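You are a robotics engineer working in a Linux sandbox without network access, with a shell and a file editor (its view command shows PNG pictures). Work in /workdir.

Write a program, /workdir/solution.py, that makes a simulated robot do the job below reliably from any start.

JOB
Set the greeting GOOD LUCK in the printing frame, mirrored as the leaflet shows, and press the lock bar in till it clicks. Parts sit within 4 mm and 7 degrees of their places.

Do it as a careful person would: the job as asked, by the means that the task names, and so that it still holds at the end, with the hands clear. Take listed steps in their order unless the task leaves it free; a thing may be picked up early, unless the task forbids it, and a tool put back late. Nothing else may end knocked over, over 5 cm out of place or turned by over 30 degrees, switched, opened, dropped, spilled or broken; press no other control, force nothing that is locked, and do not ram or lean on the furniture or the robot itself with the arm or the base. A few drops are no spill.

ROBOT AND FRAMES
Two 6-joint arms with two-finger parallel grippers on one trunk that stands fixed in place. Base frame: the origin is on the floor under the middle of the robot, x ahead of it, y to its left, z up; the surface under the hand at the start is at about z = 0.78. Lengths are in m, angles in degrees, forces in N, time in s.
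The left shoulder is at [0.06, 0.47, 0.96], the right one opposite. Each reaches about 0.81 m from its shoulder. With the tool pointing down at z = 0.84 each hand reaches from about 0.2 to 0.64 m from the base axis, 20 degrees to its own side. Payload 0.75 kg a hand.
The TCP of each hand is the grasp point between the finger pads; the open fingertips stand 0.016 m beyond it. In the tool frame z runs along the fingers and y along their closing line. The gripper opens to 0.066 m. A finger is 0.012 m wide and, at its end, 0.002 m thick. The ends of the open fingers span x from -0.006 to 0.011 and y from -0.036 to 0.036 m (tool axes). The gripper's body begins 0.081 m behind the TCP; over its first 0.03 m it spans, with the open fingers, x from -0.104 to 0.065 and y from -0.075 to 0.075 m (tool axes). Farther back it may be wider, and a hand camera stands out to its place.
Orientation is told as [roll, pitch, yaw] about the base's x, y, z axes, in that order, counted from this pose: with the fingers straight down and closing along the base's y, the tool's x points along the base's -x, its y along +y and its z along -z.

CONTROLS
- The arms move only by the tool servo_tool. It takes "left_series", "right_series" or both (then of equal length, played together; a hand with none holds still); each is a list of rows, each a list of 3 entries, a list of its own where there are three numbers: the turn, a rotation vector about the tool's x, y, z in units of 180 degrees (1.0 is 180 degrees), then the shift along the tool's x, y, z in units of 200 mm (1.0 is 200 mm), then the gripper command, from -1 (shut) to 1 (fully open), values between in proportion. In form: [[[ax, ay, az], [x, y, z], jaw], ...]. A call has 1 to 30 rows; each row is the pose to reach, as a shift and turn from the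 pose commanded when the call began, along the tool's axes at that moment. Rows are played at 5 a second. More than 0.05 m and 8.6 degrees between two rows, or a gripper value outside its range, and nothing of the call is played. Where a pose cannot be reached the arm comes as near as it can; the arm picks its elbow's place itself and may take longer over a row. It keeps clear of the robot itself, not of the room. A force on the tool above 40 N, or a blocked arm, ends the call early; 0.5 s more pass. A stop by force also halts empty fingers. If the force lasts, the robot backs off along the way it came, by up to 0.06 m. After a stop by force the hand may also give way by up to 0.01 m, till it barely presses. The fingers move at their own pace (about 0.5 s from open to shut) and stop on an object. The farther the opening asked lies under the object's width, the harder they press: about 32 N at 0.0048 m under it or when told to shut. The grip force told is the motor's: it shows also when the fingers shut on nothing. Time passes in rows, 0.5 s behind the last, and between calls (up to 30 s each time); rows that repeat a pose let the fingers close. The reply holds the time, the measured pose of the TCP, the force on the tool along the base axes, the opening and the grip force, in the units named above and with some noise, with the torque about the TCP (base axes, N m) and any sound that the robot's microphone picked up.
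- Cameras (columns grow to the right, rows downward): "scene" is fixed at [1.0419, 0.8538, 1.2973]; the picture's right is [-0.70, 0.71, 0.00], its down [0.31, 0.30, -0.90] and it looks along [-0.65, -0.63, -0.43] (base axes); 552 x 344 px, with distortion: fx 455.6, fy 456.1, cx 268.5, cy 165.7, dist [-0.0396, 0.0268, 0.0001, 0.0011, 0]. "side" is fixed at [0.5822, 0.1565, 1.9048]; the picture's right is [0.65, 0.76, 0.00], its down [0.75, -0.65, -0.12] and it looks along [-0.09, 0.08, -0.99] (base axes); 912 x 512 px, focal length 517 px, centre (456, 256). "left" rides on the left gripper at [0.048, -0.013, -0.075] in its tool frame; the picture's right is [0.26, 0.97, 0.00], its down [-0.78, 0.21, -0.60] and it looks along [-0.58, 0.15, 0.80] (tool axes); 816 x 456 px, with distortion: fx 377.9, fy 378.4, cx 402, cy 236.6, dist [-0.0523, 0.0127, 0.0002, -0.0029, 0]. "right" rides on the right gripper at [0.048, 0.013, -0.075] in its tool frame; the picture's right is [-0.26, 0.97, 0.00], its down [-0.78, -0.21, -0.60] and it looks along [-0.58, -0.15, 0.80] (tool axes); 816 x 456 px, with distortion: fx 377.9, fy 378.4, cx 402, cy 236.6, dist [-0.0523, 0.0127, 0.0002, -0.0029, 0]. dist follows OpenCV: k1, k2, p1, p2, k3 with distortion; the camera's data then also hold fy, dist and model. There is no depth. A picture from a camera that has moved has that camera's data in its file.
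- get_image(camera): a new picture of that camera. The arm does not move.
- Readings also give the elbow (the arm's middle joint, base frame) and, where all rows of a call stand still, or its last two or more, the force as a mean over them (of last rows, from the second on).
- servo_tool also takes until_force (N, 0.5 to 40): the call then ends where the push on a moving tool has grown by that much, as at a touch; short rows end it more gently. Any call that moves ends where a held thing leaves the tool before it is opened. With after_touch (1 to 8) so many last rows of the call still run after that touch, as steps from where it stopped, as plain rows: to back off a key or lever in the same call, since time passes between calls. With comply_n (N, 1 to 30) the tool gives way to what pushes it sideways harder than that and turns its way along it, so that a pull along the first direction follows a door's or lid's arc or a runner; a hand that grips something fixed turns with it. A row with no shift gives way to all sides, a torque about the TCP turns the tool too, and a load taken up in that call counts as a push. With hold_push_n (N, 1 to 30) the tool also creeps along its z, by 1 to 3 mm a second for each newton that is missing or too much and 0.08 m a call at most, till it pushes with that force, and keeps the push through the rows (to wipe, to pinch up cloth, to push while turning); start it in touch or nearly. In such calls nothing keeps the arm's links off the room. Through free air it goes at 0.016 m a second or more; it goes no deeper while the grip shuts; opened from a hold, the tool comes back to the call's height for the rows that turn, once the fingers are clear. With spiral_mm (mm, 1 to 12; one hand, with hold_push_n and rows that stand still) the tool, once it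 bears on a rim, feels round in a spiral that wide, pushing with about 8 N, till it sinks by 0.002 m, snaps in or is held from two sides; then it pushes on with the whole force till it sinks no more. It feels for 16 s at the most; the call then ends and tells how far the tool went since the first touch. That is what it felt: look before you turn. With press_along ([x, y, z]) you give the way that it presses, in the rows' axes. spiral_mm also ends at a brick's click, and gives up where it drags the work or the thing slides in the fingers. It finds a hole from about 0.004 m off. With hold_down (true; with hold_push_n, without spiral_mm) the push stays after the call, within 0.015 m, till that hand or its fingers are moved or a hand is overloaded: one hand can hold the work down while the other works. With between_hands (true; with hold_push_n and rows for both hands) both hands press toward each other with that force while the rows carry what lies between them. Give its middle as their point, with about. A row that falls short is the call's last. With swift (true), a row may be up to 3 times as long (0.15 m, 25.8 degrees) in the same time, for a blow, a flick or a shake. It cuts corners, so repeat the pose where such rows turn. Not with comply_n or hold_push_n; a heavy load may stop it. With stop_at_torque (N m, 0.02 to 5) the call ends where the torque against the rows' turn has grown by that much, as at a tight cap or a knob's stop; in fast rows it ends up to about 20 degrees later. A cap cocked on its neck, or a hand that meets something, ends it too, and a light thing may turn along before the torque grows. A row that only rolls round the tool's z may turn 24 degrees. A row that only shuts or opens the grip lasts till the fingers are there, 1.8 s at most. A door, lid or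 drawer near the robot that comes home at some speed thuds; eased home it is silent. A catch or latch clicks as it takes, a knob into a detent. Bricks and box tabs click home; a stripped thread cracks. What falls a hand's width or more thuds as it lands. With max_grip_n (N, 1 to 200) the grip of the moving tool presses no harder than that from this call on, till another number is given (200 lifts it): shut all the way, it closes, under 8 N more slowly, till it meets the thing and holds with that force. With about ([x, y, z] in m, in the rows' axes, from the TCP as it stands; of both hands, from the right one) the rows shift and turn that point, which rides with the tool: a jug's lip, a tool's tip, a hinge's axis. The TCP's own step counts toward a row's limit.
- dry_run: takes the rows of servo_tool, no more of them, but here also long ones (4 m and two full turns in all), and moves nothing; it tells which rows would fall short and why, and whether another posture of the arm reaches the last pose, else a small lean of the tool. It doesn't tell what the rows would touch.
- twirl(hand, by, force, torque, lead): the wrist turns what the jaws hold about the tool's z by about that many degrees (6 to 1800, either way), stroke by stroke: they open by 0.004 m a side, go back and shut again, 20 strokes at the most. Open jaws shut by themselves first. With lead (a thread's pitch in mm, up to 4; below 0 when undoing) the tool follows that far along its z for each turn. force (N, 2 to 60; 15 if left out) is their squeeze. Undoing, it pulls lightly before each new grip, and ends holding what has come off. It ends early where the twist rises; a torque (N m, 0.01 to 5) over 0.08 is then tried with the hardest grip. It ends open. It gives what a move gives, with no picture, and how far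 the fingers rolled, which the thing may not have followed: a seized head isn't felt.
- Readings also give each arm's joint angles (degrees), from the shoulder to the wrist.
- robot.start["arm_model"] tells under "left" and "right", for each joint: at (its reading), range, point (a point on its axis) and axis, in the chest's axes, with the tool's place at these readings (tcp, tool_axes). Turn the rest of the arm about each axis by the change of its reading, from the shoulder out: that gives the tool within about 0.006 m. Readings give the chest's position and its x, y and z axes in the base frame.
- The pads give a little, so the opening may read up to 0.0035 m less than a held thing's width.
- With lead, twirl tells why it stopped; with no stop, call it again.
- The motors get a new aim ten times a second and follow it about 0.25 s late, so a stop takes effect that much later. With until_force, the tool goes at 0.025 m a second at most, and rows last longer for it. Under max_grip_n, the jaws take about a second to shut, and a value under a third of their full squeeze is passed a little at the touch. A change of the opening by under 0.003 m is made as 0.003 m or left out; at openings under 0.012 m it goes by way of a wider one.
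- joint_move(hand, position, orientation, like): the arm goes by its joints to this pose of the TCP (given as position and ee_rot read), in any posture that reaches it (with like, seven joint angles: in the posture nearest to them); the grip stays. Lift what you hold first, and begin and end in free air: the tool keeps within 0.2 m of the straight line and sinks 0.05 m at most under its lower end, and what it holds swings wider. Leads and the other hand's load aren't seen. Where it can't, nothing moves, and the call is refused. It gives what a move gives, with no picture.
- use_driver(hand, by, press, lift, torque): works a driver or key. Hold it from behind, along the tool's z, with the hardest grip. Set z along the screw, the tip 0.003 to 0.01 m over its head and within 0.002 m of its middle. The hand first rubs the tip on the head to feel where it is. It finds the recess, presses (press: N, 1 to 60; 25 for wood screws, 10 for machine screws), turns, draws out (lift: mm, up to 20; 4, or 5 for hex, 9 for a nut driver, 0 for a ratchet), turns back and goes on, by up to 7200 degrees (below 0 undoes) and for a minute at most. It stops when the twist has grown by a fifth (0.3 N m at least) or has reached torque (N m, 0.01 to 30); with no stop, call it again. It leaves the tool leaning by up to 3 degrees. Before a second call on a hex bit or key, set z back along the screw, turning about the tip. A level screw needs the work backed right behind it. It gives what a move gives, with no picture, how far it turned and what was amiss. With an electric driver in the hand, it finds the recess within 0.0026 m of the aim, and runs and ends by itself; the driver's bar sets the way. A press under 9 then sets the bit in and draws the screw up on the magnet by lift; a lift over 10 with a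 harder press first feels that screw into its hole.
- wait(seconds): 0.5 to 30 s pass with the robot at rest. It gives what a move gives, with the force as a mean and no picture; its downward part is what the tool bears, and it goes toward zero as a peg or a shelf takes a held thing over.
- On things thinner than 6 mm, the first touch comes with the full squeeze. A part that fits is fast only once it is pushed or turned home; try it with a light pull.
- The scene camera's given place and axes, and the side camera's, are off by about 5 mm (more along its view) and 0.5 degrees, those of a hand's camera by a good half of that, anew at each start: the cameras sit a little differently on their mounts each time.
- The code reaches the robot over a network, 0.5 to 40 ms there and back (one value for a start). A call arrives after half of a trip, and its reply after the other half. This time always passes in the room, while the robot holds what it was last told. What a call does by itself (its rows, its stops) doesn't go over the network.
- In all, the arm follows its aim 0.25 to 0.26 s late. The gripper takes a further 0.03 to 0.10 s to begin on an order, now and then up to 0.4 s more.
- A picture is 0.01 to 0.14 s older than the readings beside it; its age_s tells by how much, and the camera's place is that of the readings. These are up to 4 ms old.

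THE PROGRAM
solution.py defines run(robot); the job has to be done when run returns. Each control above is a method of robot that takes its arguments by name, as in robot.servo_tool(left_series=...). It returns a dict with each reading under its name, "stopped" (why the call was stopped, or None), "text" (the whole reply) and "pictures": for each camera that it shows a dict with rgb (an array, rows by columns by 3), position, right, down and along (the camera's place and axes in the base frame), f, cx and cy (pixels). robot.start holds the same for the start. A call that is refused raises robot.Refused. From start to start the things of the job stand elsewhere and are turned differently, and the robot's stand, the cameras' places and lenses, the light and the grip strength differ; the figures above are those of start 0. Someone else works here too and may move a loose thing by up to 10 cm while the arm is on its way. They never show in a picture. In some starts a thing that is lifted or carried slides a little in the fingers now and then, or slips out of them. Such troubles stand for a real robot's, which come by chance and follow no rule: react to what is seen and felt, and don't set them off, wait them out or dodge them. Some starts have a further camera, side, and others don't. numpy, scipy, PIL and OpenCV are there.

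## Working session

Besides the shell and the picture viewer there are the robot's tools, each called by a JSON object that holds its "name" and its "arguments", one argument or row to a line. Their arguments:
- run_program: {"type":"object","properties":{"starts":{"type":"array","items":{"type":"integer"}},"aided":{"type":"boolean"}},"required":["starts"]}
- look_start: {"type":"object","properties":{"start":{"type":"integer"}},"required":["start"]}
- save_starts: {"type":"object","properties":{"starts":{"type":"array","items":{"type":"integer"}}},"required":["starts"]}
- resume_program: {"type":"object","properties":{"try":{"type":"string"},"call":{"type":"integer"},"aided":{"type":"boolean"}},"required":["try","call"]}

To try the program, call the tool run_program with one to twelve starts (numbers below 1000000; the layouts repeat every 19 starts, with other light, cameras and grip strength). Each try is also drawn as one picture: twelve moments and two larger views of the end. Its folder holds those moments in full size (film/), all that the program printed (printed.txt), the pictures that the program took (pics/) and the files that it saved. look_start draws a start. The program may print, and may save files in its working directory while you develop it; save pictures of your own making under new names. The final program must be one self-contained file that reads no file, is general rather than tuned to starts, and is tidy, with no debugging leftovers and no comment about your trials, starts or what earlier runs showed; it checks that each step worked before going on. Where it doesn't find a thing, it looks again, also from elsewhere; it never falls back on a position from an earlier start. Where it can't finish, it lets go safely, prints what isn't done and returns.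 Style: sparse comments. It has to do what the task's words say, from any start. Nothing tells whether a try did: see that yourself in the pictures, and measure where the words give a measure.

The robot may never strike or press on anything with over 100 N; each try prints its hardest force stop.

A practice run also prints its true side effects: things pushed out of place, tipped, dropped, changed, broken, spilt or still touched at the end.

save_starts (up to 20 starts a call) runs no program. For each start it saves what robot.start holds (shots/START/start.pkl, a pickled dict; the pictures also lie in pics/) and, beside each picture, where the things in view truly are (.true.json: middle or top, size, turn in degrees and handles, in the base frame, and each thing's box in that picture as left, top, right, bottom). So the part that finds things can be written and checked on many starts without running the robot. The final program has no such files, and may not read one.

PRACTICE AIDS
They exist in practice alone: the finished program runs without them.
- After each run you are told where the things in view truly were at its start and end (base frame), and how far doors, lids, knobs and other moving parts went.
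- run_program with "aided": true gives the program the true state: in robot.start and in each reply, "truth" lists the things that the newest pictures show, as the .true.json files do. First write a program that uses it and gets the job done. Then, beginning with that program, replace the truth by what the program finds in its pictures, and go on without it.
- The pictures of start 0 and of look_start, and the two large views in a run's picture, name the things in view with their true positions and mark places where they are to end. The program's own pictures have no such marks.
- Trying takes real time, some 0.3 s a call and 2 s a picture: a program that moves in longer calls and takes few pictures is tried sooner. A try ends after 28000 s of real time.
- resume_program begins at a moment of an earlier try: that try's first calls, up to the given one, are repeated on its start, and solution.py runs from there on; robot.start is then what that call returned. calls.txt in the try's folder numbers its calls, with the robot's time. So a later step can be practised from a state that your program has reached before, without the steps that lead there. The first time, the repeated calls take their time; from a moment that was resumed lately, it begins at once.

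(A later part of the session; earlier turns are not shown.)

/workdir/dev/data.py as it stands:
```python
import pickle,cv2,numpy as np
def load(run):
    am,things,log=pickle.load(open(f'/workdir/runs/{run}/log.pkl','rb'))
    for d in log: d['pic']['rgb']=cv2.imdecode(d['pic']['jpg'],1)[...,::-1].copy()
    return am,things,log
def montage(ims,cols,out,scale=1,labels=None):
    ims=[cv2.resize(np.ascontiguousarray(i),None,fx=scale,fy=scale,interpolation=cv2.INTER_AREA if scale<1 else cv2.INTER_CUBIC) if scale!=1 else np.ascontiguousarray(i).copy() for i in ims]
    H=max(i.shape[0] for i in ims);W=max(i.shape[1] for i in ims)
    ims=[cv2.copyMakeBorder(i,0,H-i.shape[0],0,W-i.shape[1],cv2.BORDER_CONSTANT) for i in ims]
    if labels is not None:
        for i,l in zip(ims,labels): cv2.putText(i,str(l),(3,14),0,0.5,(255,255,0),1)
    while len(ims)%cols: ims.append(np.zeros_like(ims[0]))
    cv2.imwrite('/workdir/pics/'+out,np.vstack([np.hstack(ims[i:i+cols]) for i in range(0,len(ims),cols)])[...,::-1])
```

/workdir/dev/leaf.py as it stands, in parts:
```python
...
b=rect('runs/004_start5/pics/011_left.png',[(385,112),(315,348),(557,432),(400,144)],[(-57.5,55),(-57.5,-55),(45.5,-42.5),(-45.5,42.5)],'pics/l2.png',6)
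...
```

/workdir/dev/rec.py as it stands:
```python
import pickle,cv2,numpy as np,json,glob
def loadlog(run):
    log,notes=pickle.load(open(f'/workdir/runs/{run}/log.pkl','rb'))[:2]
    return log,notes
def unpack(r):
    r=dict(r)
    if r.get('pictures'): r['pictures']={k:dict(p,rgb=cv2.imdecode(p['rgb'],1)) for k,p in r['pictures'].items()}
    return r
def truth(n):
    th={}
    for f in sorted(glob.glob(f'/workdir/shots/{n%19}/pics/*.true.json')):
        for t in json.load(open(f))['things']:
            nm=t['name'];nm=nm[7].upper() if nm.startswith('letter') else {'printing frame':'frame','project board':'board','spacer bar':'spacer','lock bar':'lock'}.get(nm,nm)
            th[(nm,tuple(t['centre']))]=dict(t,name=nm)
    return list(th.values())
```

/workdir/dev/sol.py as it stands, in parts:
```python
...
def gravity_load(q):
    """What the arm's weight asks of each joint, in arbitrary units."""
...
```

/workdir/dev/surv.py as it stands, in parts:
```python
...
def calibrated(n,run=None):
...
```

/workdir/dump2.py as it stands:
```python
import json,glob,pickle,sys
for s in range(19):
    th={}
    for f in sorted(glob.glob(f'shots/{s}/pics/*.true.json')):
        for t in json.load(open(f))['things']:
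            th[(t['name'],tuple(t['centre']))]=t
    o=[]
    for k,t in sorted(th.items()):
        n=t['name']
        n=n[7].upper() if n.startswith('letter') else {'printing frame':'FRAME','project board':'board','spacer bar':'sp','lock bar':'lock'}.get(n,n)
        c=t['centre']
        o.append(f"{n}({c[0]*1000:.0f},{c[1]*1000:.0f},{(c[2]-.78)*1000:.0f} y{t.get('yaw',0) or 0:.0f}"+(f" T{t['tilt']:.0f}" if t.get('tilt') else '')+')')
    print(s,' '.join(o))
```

View /workdir/start0/pics/000_scene.png

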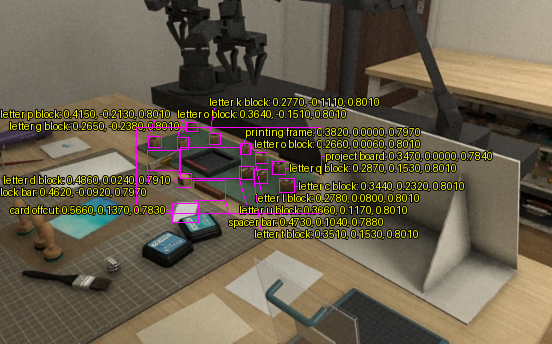

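View /workdir/start0/pics/000_side.png

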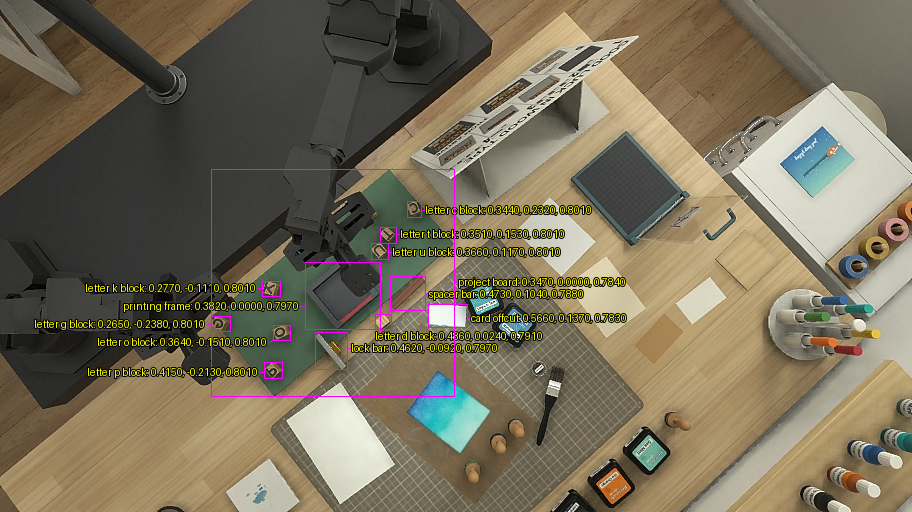

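```bash
cd /workdir; python3 dump2.py; ls pics | head -80; cat runs/009_start0/calls.txt | head -5; ls runs/009_start0
```

```text
0 card offcut(566,137,3 y0) C(344,232,21 y72) D(486,24,11 y0 T90) G(265,-238,21 y112) K(277,-111,21 y-147) L(278,80,21 y-152) O(266,6,21 y129) O(364,-151,21 y165) P(415,-213,21 y-88) Q(287,153,21 y-98) T(351,153,21 y-83) U(366,117,21 y-89) lock(462,-92,17 y178 T90) FRAME(382,0,17 y-90) board(347,0,4 y-90) sp(473,104,8 y93 T90)
1 card offcut(616,137,3 y0) C(311,69,21 y-16) D(486,-282,11 y-75 T90) G(518,-166,17 y122 T24) K(314,-89,21 y-42) L(327,278,10 y64 T90) O(313,10,21 y-39) O(380,215,21 y51) P(465,-213,21 y-88) Q(337,153,21 y-98) T(401,153,21 y-83) U(449,149,21 y67) lock(422,-96,18 y-1 T90) FRAME(432,0,17 y-90) board(397,0,4 y-90) sp(355,112,17 y-3)
2 card offcut(666,187,3 y0) C(563,253,17 y134 T24) D(463,-132,21 y86) G(583,-124,13 y103 T90) K(373,-14,21 y-71) L(496,122,21 y-101) O(412,147,21 y-107) O(538,112,21 y107) P(508,-177,21 y-88) Q(382,190,21 y-98) T(446,190,21 y-83) U(470,251,21 y120) lock(433,-177,18 y168 T90) FRAME(475,-8,17 y113) board(441,37,4 y-90) sp(369,99,17 y-88)
3 card offcut(666,187,3 y0) C(492,247,21 y-146) D(376,-20,21 y-116) G(556,-56,21 y6) K(384,-143,21 y168) L(318,164,10 y143 T90) O(342,-139,21 y102) O(383,240,21 y-124) P(516,-182,21 y-89) Q(395,187,21 y-99) T(459,185,21 y-84) U(586,26,12 y-9 T90) lock(433,-187,18 y166 T90) FRAME(487,32,17 y-91) board(452,33,4 y-91) sp(381,96,17 y-89)
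4 card offcut(566,237,3 y0) C(258,142,21 y25) D(262,-148,21 y-32) G(330,-156,21 y40) K(366,-78,21 y-115) L(260,264,21 y92) O(350,-2,21 y65) O(390,290,21 y28) P(410,-125,21 y-92) Q(307,249,21 y-102) T(370,244,21 y-87) U(436,30,21 y-37) lock(304,91,18 y96 T90) FRAME(460,135,17 y-18) board(356,92,4 y-94) sp(300,196,17 y-25)
5 card offcut(666,87,3 y0) C(580,174,13 y-109 T90) D(572,60,16 y-119 T30) G(585,-277,13 y-80 T90) K(516,39,21 y85) L(440,196,21 y94) O(402,-270,21 y-119) O(477,60,21 y-175) P(515,-263,21 y-88) Q(387,103,21 y-98) T(451,103,21 y-83) U(540,115,21 y121) lock(346,-123,18 y-111 T90) FRAME(511,-89,17 y-48) board(447,-50,4 y-90) sp(387,-9,17 y70)
6 card offcut(616,187,3 y0) C(359,292,21 y-22) D(468,124,21 y24) G(474,-222,11 y148 T90) K(472,-102,21 y148) L(298,260,21 y71) O(305,-37,21 y75) O(408,272,21 y115) P(463,-155,21 y-88) Q(337,212,21 y-98) T(401,212,21 y-83) U(421,151,21 y103) lock(319,-195,17 y139 T80) FRAME(413,21,17 y5) board(396,59,4 y-90) sp(330,138,17 y-68)
7 C(335,302,21 y-62) D(451,-34,21 y91) G(367,-55,21 y110) K(293,-141,21 y53) L(254,280,21 y-5) O(439,156,21 y-159) O(452,-96,21 y-90) P(419,-156,21 y-88) Q(289,209,21 y-98) T(353,209,21 y-83) U(256,166,21 y75) lock(290,47,18 y89 T90) palette tile(600,-295,3 y-93) FRAME(385,56,17 y-90) board(350,56,4 y-90) sp(458,250,17 y98)
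8 card offcut(616,37,3 y0) C(477,-204,21 y-153) D(380,-1,21 y-155) G(414,-148,21 y132) K(353,-367,15 y-164 T24) L(420,-53,21 y-3) O(435,107,21 y88) O(522,-335,15 y91 T23) P(465,-313,21 y-88) Q(337,53,21 y-98) T(401,53,21 y-83) U(431,-204,21 y-50) lock(296,-217,18 y-76 T90) FRAME(513,-57,16 y-82 T5) board(397,-100,4 y-90) sp(341,-271,17 y-92)
9 card offcut(566,237,3 y0) C(257,303,21 y-75) D(379,-50,21 y-168) G(380,-157,21 y174) K(355,-108,21 y-38) L(422,196,21 y-47) O(360,159,21 y144) O(375,336,21 y153) P(431,-121,21 y-86) Q(292,241,21 y-96) T(356,243,21 y-81) U(486,194,12 y162 T86) lock(286,26,20 y-91) FRAME(407,50,17 y-76) board(356,90,4 y-88) sp(279,161,17 y12)
10 card offcut(566,187,3 y0) C(456,228,21 y22) D(485,172,11 y-43 T90) G(265,-142,21 y-11) K(483,-97,12 y152 T90) L(411,194,21 y-8) O(367,-48,21 y-73) O(480,-206,11 y150 T90) P(415,-163,21 y-88) Q(287,203,21 y-98) T(351,203,21 y-83) U(360,54,21 y83) lock(323,-75,18 y101 T90) FRAME(465,59,16 y102 T5) board(347,50,4 y-90) sp(272,269,17 y-175)
11 C(384,317,21 y69) D(365,-85,21 y10) G(364,-4,21 y-130) K(455,-63,21 y-27) L(323,331,21 y170) O(311,291,21 y104) O(362,-149,21 y152) P(413,-126,21 y-89) Q(294,243,21 y-99) T(358,242,21 y-84) U(331,184,21 y172) lock(273,-162,18 y113 T85) paper towel(620,-104,4 y0) FRAME(434,119,17 y56) board(350,89,4 y-91) sp(279,152,17 y-89)
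12 card offcut(616,187,3 y0) C(485,162,21 y-9) D(307,-6,21 y6) G(401,-43,21 y137) K(502,-99,21 y58) L(432,282,21 y3) O(341,-58,21 y-162) O(347,-175,21 y-32) P(467,-161,21 y-87) Q(333,203,21 y-97) T(397,204,21 y-82) U(292,225,21 y-97) lock(512,72,16 y-118 T77) FRAME(409,54,17 y-89) board(396,51,4 y-89) sp(396,144,17 y-7)
13 card offcut(566,187,3 y0) C(244,267,21 y96) D(263,-174,21 y-72) G(308,-155,21 y24) K(421,150,21 y-91) L(305,292,21 y-96) O(477,-86,13 y59 T90) O(489,132,13 y-85 T86) P(411,-171,21 y-89) Q(290,198,21 y-99) T(354,196,21 y-84) U(485,263,13 y101 T90) lock(278,-15,18 y-118 T90) FRAME(382,43,17 y-91) board(347,43,4 y-91) sp(317,134,17 y13)
14 C(478,101,11 y-86 T90) D(391,-161,21 y-26) G(450,-172,21 y-175) K(253,-268,21 y112) L(386,171,21 y165) O(255,-224,21 y-89) O(327,37,21 y112) P(416,-280,21 y-87) Q(279,82,21 y-97) T(343,84,21 y-82) U(444,198,15 y-114 T29) lock(326,-295,18 y108 T90) paper towel(620,-254,4 y0) FRAME(378,-68,17 y-89) board(343,-69,4 y-89) sp(275,-36,17 y87)
15 card offcut(616,187,3 y0) C(388,88,21 y-22) D(534,-195,13 y101 T90) G(453,-82,21 y-52) K(511,-122,21 y116) L(431,244,21 y122) O(307,-200,21 y7) O(506,131,21 y-60) P(473,-174,21 y-87) Q(340,190,21 y-97) T(404,191,21 y-82) U(336,66,21 y-108) lock(478,201,18 y167 T90) FRAME(502,28,17 y92) board(402,38,4 y-89) sp(302,222,17 y91)
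16 card offcut(616,187,3 y0) C(303,137,21 y180) D(344,-25,21 y29) G(466,151,21 y-41) K(338,37,21 y114) L(297,289,21 y-37) O(486,-71,21 y35) O(518,143,17 y-47 T24) P(459,-167,21 y-89) Q(338,201,21 y-99) T(402,200,21 y-84) U(537,251,13 y60 T89) lock(533,-168,11 y-99) FRAME(482,32,17 y-91) board(395,47,4 y-91) sp(387,-21,17 y-96)
17 C(490,98,21 y-104) D(427,53,21 y1) G(304,-208,21 y-78) K(512,48,18 y140 T25) L(473,142,21 y-173) O(481,-148,21 y-155) O(518,189,11 y89 T90) P(468,-272,21 y-87) Q(332,91,21 y-97) T(396,93,21 y-82) U(367,29,21 y51) lock(401,-186,18 y37 T90) paper towel(670,-254,4 y0) FRAME(430,-59,17 y-89) board(395,-60,4 y-89) sp(322,0,17 y-87)
18 ink pad lid(590,318,20 y73) C(326,344,21 y-5) D(374,192,21 y-5) G(269,-97,21 y-49) K(254,-44,21 y-59) L(485,279,13 y-79 T90) O(401,266,21 y58) O(452,-12,21 y16) P(415,-113,21 y-88) Q(287,253,21 y-98) T(351,253,21 y-83) U(415,313,21 y-86) lock(339,-164,16 y81 T91) FRAME(396,89,17 y173) board(347,100,4 y-90) sp(268,170,17 y79)
006_start4.png
006_start9.png
l1.png
l12.png
l2.png
leaf_a.png
leaf_b.png
m.png
m2.png
scenes_a.png
scenes_b.png
1 1.1 s joint_move
2 2.1 s joint_move
3 5.6 s servo_tool
4 8.7 s servo_tool
5 13.3 s servo_tool
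calls.txt
film
film.png
log.pkl
pics
printed.txt
solution.py
```

View /workdir/pics/leaf_a.png

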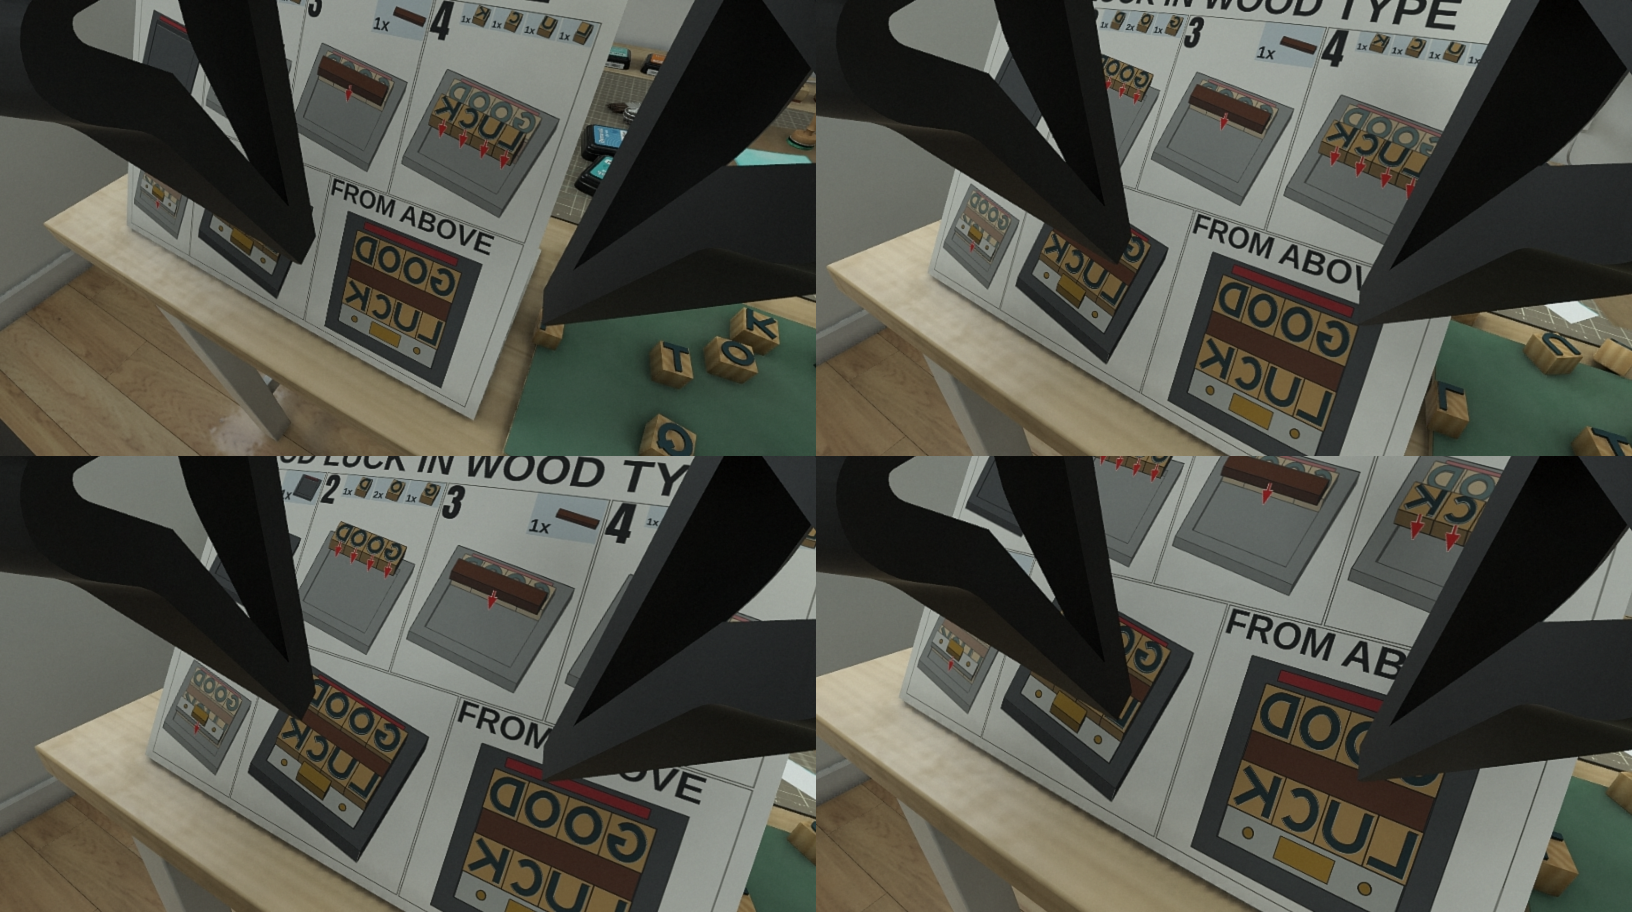

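View /workdir/pics/m.png

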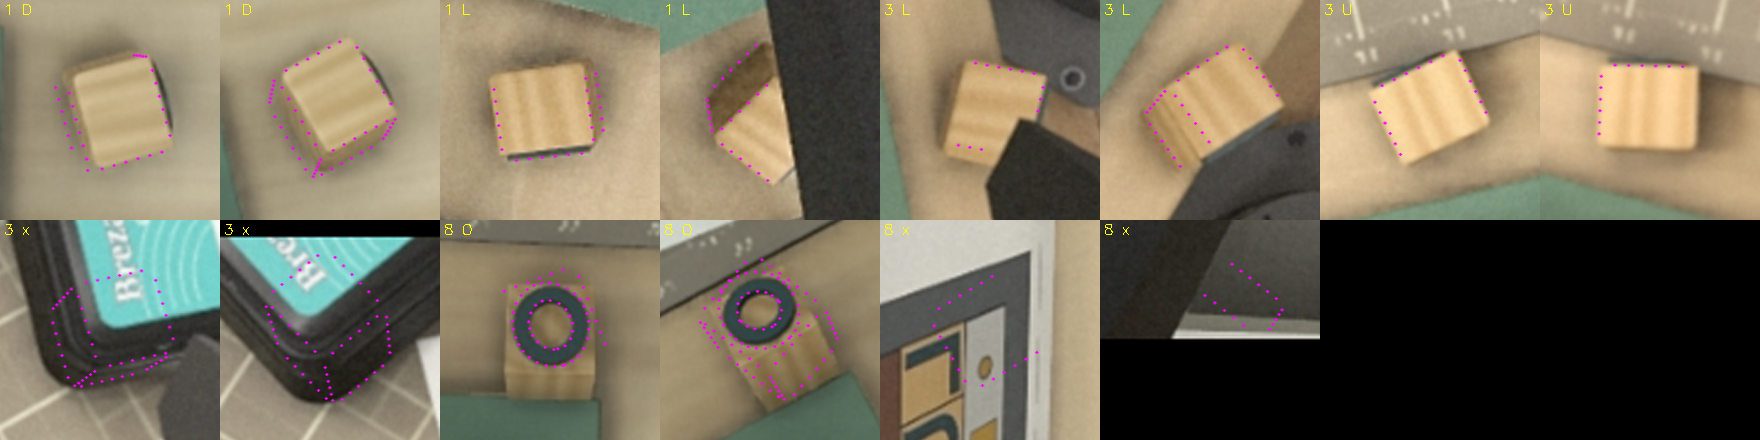

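```bash
cd /workdir/dev; export OMP_NUM_THREADS=1; cat > fr2.py <<'EOF'
from rec import *
import sol as S, glob, os
np.set_printoptions(precision=2,suppress=True,linewidth=200)
rows=[]
for run in sorted(glob.glob('../runs/00[89]_*')):
    log,notes=loadlog(os.path.basename(run))
    for h in('left','right'):
        N=[n for n in notes if n['hand']==h]
        q=np.array([n['q'] for n in N]);c=np.array([n['cmd'] for n in N]);w=np.array([n['way'] for n in N]);tgt=np.array([n['path'][-1] for n in N])
        trav=np.array([np.abs(n['path'][-1]-n['path'][max(-5,-len(n['path']))]) for n in N])
        rows.append((run[-7:],h,q,c,w,tgt,trav))
for j in range(6):
    A=[];b=[];g=[]
    for i,(r,h,q,c,w,t,tr) in enumerate(rows):
        L=S.gravity_load(q)[:,j];m=tr[:,j]>.5*S.DEG
        A.append(np.c_[L,-w[:,j],-w[:,j]*abs(L),np.ones(len(L))][m]);b.append(np.degrees(q-c)[m,j]);g+= [i]*m.sum()
    A=np.vstack(A);b=np.concatenate(b);g=np.array(g)
    x=np.linalg.lstsq(A,b,rcond=1e-6)[0];r=b-A@x
    print(j,'sag,drag,dragload,const',x,'rms %.3f'%r.std(),'n',len(b))
    if j in(0,1,2,4):
        P=np.array([np.linalg.lstsq(np.c_[A[g==i,0]*(j>0),A[g==i,1]],r[g==i],rcond=1e-6)[0] for i in range(len(rows))])
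        rr=np.concatenate([r[g==i]-np.c_[A[g==i,0]*(j>0),A[g==i,1]]@P[i] for i in range(len(rows))])
        print('   per-run sag',P[:,0],'\n   drag',P[:,1],'rms %.3f'%rr.std())
print('end err deg',np.degrees(np.vstack([q-t for r,h,q,c,w,t,tr in rows])).std(0))
EOF
python3 fr2.py; grep -A14 '"spacer bar"' ../shots/0/pics/000_side.true.json | head -30; grep -h '"size"' -A3 ../shots/0/pics/000_side.true.json | head -0
```

```text
{"time_s": 0.0, "things": [{"name": "printing frame", "centre": [0.382, 0.0, 0.797], "size": [0.115, 0.11, 0.016], "yaw": -90.0, "tilt": 0, "foot_top_z": [0.789, 0.805], "box": [305, 262, 380, 329]}, {"name": "letter g block", "centre": [0.265, -0.238, 0.801], "size": [0.022, 0.025, 0.023], "yaw": 112.0, "tilt": 0, "foot_top_z": [0.789, 0.812], "box": [211, 316, 230, 331]}, {"name": "letter o block", "centre": [0.364, -0.151, 0.801], "size": [0.023, 0.025, 0.023], "yaw": 165.0, "tilt": 0, "foot_top_z": [0.789, 0.812], "box": [273, 325, 290, 340]}, {"name": "letter o block", "centre": [0.266, 0.006, 0.801], "size": [0.023, 0.025, 0.023], "yaw": 129.0, "tilt": 0, "foot_top_z": [0.789, 0.812]}, {"name": "letter d block", "centre": [0.486, 0.024, 0.791], "size": [0.022, 0.025, 0.023], "yaw": 0.0, "tilt": 90, "foot_top_z": [0.78, 0.801], "box": [375, 314, 391, 329]}, {"name": "letter l block", "centre": [0.278, 0.08, 0.801], "size": [0.02, 0.025, 0.023], "yaw": -152.0, "tilt": 0, "foot_top_z": [0.789, 0.812]}, {"name": "letter u block", "centre": [0.366, 0.117, 0.801], "size": [0.024, 0.025, 0.023], "yaw": -89.0, "tilt": 0, "foot_top_z": [0.789, 0.812], "box": [371, 243, 388, 259]}, {"name": "letter c block", "centre": [0.344, 0.232, 0.801], "size": [0.022, 0.025, 0.023], "yaw": 72.0, "tilt": 0, "foot_top_z": [0.789, 0.812], "box": [407, 201, 421, 217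]}, {"name": "letter k block", "centre": [0.277, -0.111, 0.801], "size": [0.025, 0.025, 0.023], "yaw": -147.0, "tilt": 0, "foot_top_z": [0.789, 0.812], "box": [262, 281, 280, 296]}, {"name": "spacer bar", "centre": [0.473, 0.104, 0.788], "size": [0.09, 0.016, 0.016], "yaw": 93.0, "tilt": 90, "foot_top_z": [0.78, 0.796], "box": [390, 276, 425, 310]}, {"name": "lock bar", "centre": [0.462, -0.092, 0.797], "size": [0.09, 0.018, 0.022], "yaw": 178.0, "tilt": 90, "foot_top_z": [0.783, 0.812], "box": [315, 332, 347, 369]}, {"name": "letter t block", "centre": [0.351, 0.153, 0.801], "size": [0.021, 0.025, 0.023], "yaw": -83.0, "tilt": 0, "foot_top_z": [0.789, 0.812], "box": [380, 227, 396, 243]}, {"name": "letter q block", "centre": [0.287, 0.153, 0.801], "size": [0.024, 0.025, 0.023], "yaw": -98.0, "tilt": 0, "foot_top_z": [0.789, 0.812]}, {"name": "project board", "centre": [0.347, 0.0, 0.784], "size": [0.5, 0.22, 0.009], "yaw": -90.0, "tilt": 0, "foot_top_z": [0.78, 0.789], "box": [211, 169, 454, 396]}, {"name": "letter p block", "centre": [0.415, -0.213, 0.801], "size": [0.02, 0.025, 0.023], "yaw": -88.0, "tilt": 0, "foot_top_z": [0.789, 0.812], "box": [264, 362, 282, 378]}, {"name": "card offcut", "centre": [0.566, 0.137, 0.783], "corners": [[0.61, 0.15, 0.783], [0.578, 0.181, 0.783], [0.522, 0.125, 0.783], [0.554, 0.093, 0.783]], "top_z": 0.783, "own_corners": [[0.578, 0.181, 0.783], [0.522, 0.125, 0.783], [0.554, 0.093, 0.783], [0.61, 0.15, 0.783]], "lies_open": 1.0, "box": [428, 304, 467, 327]}]}Traceback (most recent call last):
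  File "/workdir/dev/fr2.py", line 15, in <module>
    L=S.gravity_load(q)[:,j];m=tr[:,j]>.5*S.DEG
      ~~~~~~~~~~~~~~^^^
  File "/workdir/dev/sol.py", line 328, in gravity_load
    upper, fore = q[..., 1] + BEND, q[..., 1] + q[..., 2]
                  ~^^^^^^^^
IndexError: index 1 is out of bounds for axis 0 with size 0
```

```bash
cd /workdir/dev; export OMP_NUM_THREADS=1; sed -i "s/        q=np.array(\[n\['q'\]/        if not N: continue\n        q=np.array([n['q']/" fr2.py; python3 fr2.py
```

```text
0 sag,drag,dragload,const [ 0.    0.15  0.   -0.01] rms 0.135 n 364
   per-run sag [0. 0. 0. 0. 0. 0. 0. 0. 0. 0. 0. 0. 0. 0. 0. 0. 0. 0. 0. 0. 0. 0. 0. 0.] 
   drag [-0.03 -0.04 -0.04 -0.04  0.05 -0.05  0.01  0.    0.02  0.   -0.07  0.01 -0.07  0.01  0.05 -0.03  0.01  0.02  0.02  0.03  0.04  0.03  0.07 -0.03] rms 0.130
1 sag,drag,dragload,const [0.84 0.22 0.5  0.15] rms 0.148 n 330
   per-run sag [ 0.08  0.09 -0.05  0.04  0.06 -0.14  0.11 -0.03 -0.01 -0.09  0.04  0.02 -0.05 -0.03  0.02 -0.   -0.03 -0.07  0.03  0.    0.08  0.07 -0.07 -0.02] 
   drag [ 0.03  0.1  -0.02 -0.   -0.03 -0.03  0.   -0.05  0.02 -0.06 -0.01  0.01 -0.04 -0.03 -0.03 -0.03  0.05  0.05  0.02 -0.    0.04  0.06 -0.03  0.03] rms 0.137
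2 sag,drag,dragload,const [ 0.17  0.44 -0.01  0.32] rms 0.245 n 347
   per-run sag [-0.13 -0.05  0.04 -0.07 -0.02  0.01 -0.07 -0.05 -0.03  0.04 -0.06 -0.01  0.04  0.06  0.   -0.01  0.07  0.08  0.   -0.04 -0.04 -0.04  0.15  0.1 ] 
   drag [-0.07  0.09  0.06  0.06 -0.09 -0.06 -0.11 -0.06  0.1   0.07 -0.01 -0.06  0.04 -0.09 -0.09 -0.02  0.04  0.07 -0.    0.    0.04 -0.04  0.04  0.08] rms 0.225
3 sag,drag,dragload,const [ 0.35  0.11  0.06 -0.  ] rms 0.181 n 327
4 sag,drag,dragload,const [ 0.22  0.21 -0.1   0.01] rms 0.206 n 353
   per-run sag [ 0.6  -0.03 -0.36  0.22 -0.26  0.15  0.19  0.28  0.01 -0.19  0.04  0.22  0.1  -0.11 -0.25 -0.05 -0.32 -0.2  -0.01  0.05  0.22  0.41 -0.45 -0.38] 
   drag [-0.02 -0.03  0.06 -0.09 -0.04  0.04 -0.06 -0.09  0.05  0.02  0.07 -0.03 -0.07  0.04  0.04  0.02  0.04  0.1   0.07 -0.02  0.01 -0.05 -0.02  0.05] rms 0.187
5 sag,drag,dragload,const [ 0.    0.18  0.   -0.01] rms 0.255 n 376
end err deg [0.15 0.19 0.29 0.21 0.24 0.29]
```

```bash
cd /workdir/dev; export OMP_NUM_THREADS=1; cat leaf.py | head -40; python3 - <<'EOF'
from rec import *
for n in range(19):
    T=truth(n);b=[t for t in T if t['name']=='board'][0]
    for t in T:
        if 'leaf' in t['name']: print(n,b['centre'],b['yaw'],{k:v for k,v in t.items() if k not in('box','name')})
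EOF
grep -i leaf ../runs/009_start9/printed.txt | head
```

```text
import cv2,numpy as np,json
def load(f):
    c=json.load(open(f[:-4]+'.json')); im=cv2.imread(f)
    K=np.array([[c['f'],0,c['cx']],[0,c['fy'],c['cy']],[0,0,1]])
    return im,K,np.array(c['dist'])
def rect(f,px,dst,out,s=8):
    im,K,D=load(f)
    px=np.array([[815-x,455-y] for x,y in px],float)
    n=cv2.undistortPoints(px[:,None],K,D)[:,0]
    H,_=cv2.findHomography(np.array(dst,float),n)
    u,v=np.meshgrid(np.arange(-62,62,1/s),np.arange(60,-60,-1/s))
    P=np.stack([u,v,np.ones_like(u)],-1)@H.T
    q=cv2.projectPoints((P/P[...,2:]).reshape(-1,3),np.zeros(3),np.zeros(3),K,D)[0].reshape(*u.shape,2).astype(np.float32)
    o=cv2.remap(im,q[...,0],q[...,1],cv2.INTER_CUBIC)
    o=np.clip(o*1.7,0,255).astype(np.uint8)
    cv2.imwrite(out,o); return o
a=rect('runs/004_start5/pics/002_left.png',[(348,211),(482,262),(442,388),(325,325)],[(-57.5,55),(57.5,55),(57.5,-55),(-57.5,-55)],'pics/l1.png',6)
b=rect('runs/004_start5/pics/011_left.png',[(385,112),(315,348),(557,432),(400,144)],[(-57.5,55),(-57.5,-55),(45.5,-42.5),(-45.5,42.5)],'pics/l2.png',6)
cv2.imwrite('pics/l12.png',np.hstack([a,b]))
```

```bash
cd /workdir/dev; export OMP_NUM_THREADS=1; python3 - <<'EOF'
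from surv import *
arms,V=calibrated(9)
montage([(v.image**.8*255).astype(np.uint8) for v in V[:4]+V[8:17]+V[4:7]],4,'m.png',.5,list(range(16)))
EOF
```

```text
(no output)
```

View /workdir/pics/m.png

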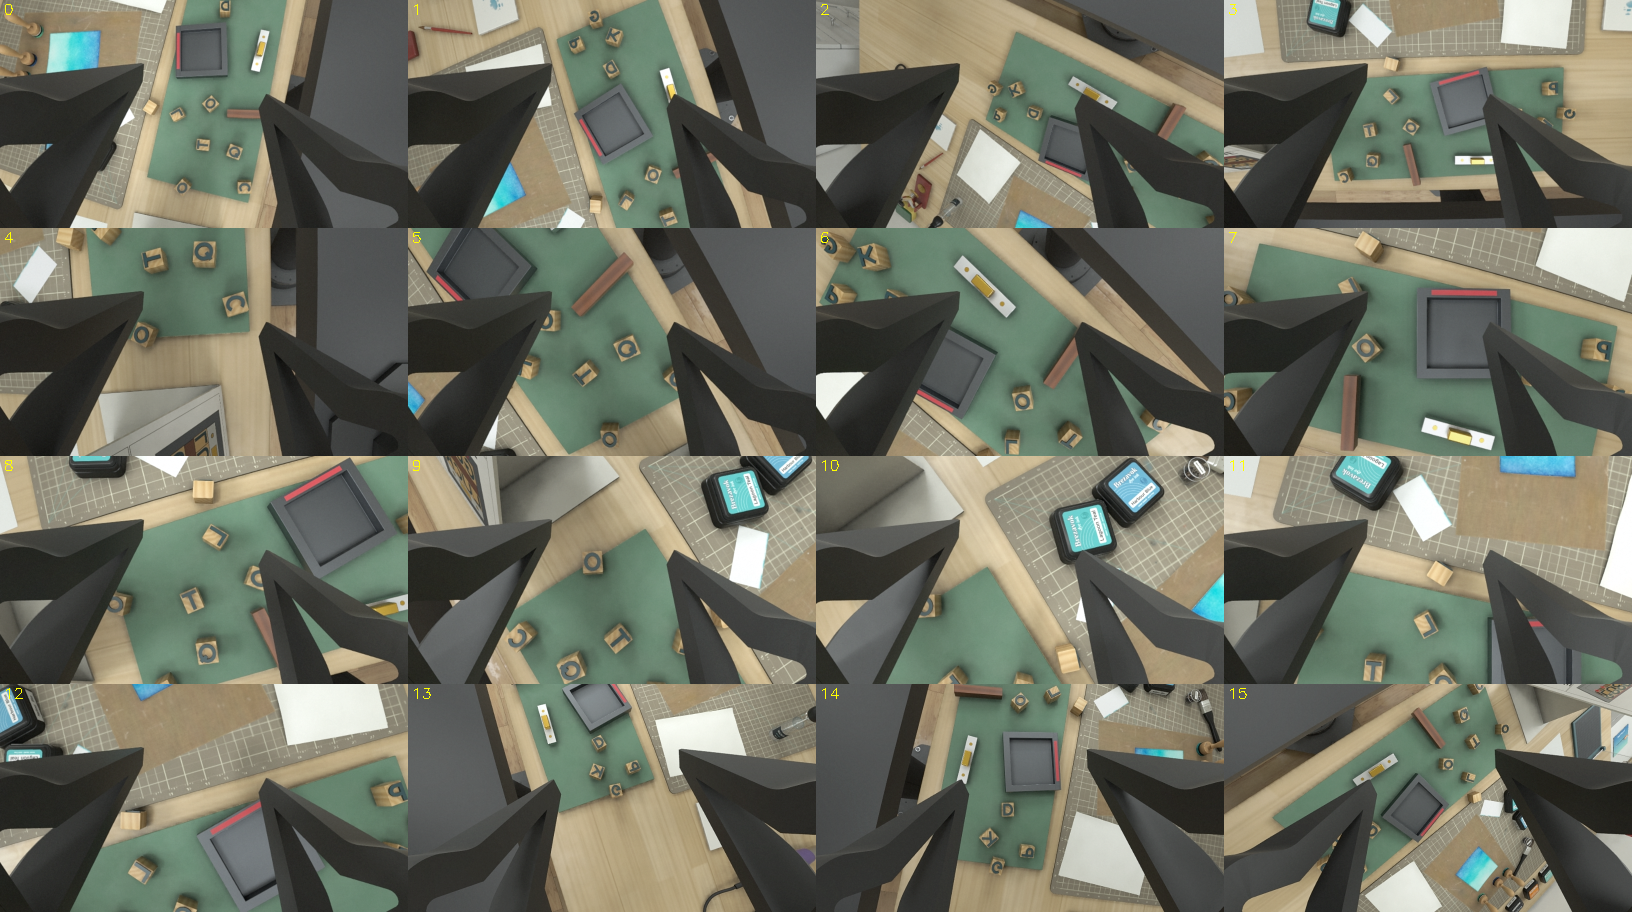

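```bash
cd /workdir; grep -rl -i "leaflet\|instruction\|booklet" shots/*/pics/*.true.json runs/*/printed.txt runs/*/pics/*.json 2>/dev/null | head; python3 - <<'EOF'
import json,glob,collections
c=collections.Counter()
for f in glob.glob('shots/*/pics/*.true.json'):
    for t in json.load(open(f))['things']: c[t['name']]+=1
print(c)
import sys;sys.path.insert(0,'dev')
from rec import *
seen={}
for run in sorted(glob.glob('runs/00[489]*')):
    try: log,_=loadlog(run[5:])
    except Exception as e: continue
    for n,kw,r in log:
        for t in r.get('truth',[]):
            if 'leaf' in t['name']: seen[run]=t
            if 'project' in t['name']: b=t
    if run in seen: print(run,b['centre'],b['yaw'],{k:v for k,v in seen[run].items() if k not in('box',)})
EOF
```

```text
Counter({'letter o block': 152, 'printing frame': 76, 'letter g block': 76, 'letter d block': 76, 'letter l block': 76, 'letter u block': 76, 'letter c block': 76, 'letter k block': 76, 'spacer bar': 76, 'lock bar': 76, 'letter q block': 76, 'letter p block': 76, 'letter t block': 76, 'project board': 76, 'card offcut': 56, 'paper towel': 12, 'palette tile': 4, 'ink pad lid': 4})
runs/008_start1 [0.397, 0.0, 0.784] -90.0 {'name': 'leaflet', 'centre': [0.431, 0.528, 0.913], 'size': [0.42, 0.193, 0.265], 'yaw': -91.0, 'tilt': 0, 'foot_top_z': [0.78, 1.045]}
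runs/008_start5 [0.447, -0.05, 0.784] -90.0 {'name': 'leaflet', 'centre': [0.448, 0.434, 0.913], 'size': [0.42, 0.193, 0.265], 'yaw': -91.0, 'tilt': 0, 'foot_top_z': [0.78, 1.045]}
runs/009_start0 [0.347, 0.0, 0.784] -90.0 {'name': 'leaflet', 'centre': [0.352, 0.508, 0.913], 'size': [0.42, 0.193, 0.265], 'yaw': -93.0, 'tilt': 0, 'foot_top_z': [0.78, 1.045]}
runs/009_start10 [0.347, 0.05, 0.784] -90.0 {'name': 'leaflet', 'centre': [0.36, 0.546, 0.913], 'size': [0.42, 0.193, 0.265], 'yaw': -93.0, 'tilt': 0, 'foot_top_z': [0.78, 1.045]}
runs/009_start11 [0.35, 0.089, 0.784] -91.0 {'name': 'leaflet', 'centre': [0.37, 0.627, 0.913], 'size': [0.42, 0.193, 0.265], 'yaw': -86.0, 'tilt': 0, 'foot_top_z': [0.78, 1.045]}
runs/009_start12 [0.396, 0.051, 0.784] -89.0 {'name': 'leaflet', 'centre': [0.395, 0.537, 0.913], 'size': [0.42, 0.193, 0.265], 'yaw': -93.0, 'tilt': 0, 'foot_top_z': [0.78, 1.045]}
runs/009_start2 [0.441, 0.037, 0.784] -90.0 {'name': 'leaflet', 'centre': [0.454, 0.553, 0.913], 'size': [0.42, 0.193, 0.265], 'yaw': -84.0, 'tilt': 0, 'foot_top_z': [0.78, 1.045]}
runs/009_start3 [0.452, 0.033, 0.784] -91.0 {'name': 'leaflet', 'centre': [0.457, 0.536, 0.913], 'size': [0.42, 0.193, 0.265], 'yaw': -94.0, 'tilt': 0, 'foot_top_z': [0.78, 1.045]}
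runs/009_start4 [0.356, 0.092, 0.784] -94.0 {'name': 'leaflet', 'centre': [0.381, 0.598, 0.913], 'size': [0.42, 0.193, 0.265], 'yaw': -88.0, 'tilt': 0, 'foot_top_z': [0.78, 1.045]}
runs/009_start6 [0.396, 0.059, 0.784] -90.0 {'name': 'leaflet', 'centre': [0.414, 0.54, 0.913], 'size': [0.42, 0.193, 0.265], 'yaw': -91.0, 'tilt': 0, 'foot_top_z': [0.78, 1.045]}
runs/009_start8 [0.397, -0.1, 0.784] -90.0 {'name': 'leaflet', 'centre': [0.402, 0.384, 0.913], 'size': [0.42, 0.193, 0.265], 'yaw': -90.0, 'tilt': 0, 'foot_top_z': [0.78, 1.045]}
runs/009_start9 [0.356, 0.09, 0.784] -88.0 {'name': 'leaflet', 'centre': [0.352, 0.626, 0.913], 'size': [0.42, 0.193, 0.265], 'yaw': -84.0, 'tilt': 0, 'foot_top_z': [0.78, 1.045]}
```

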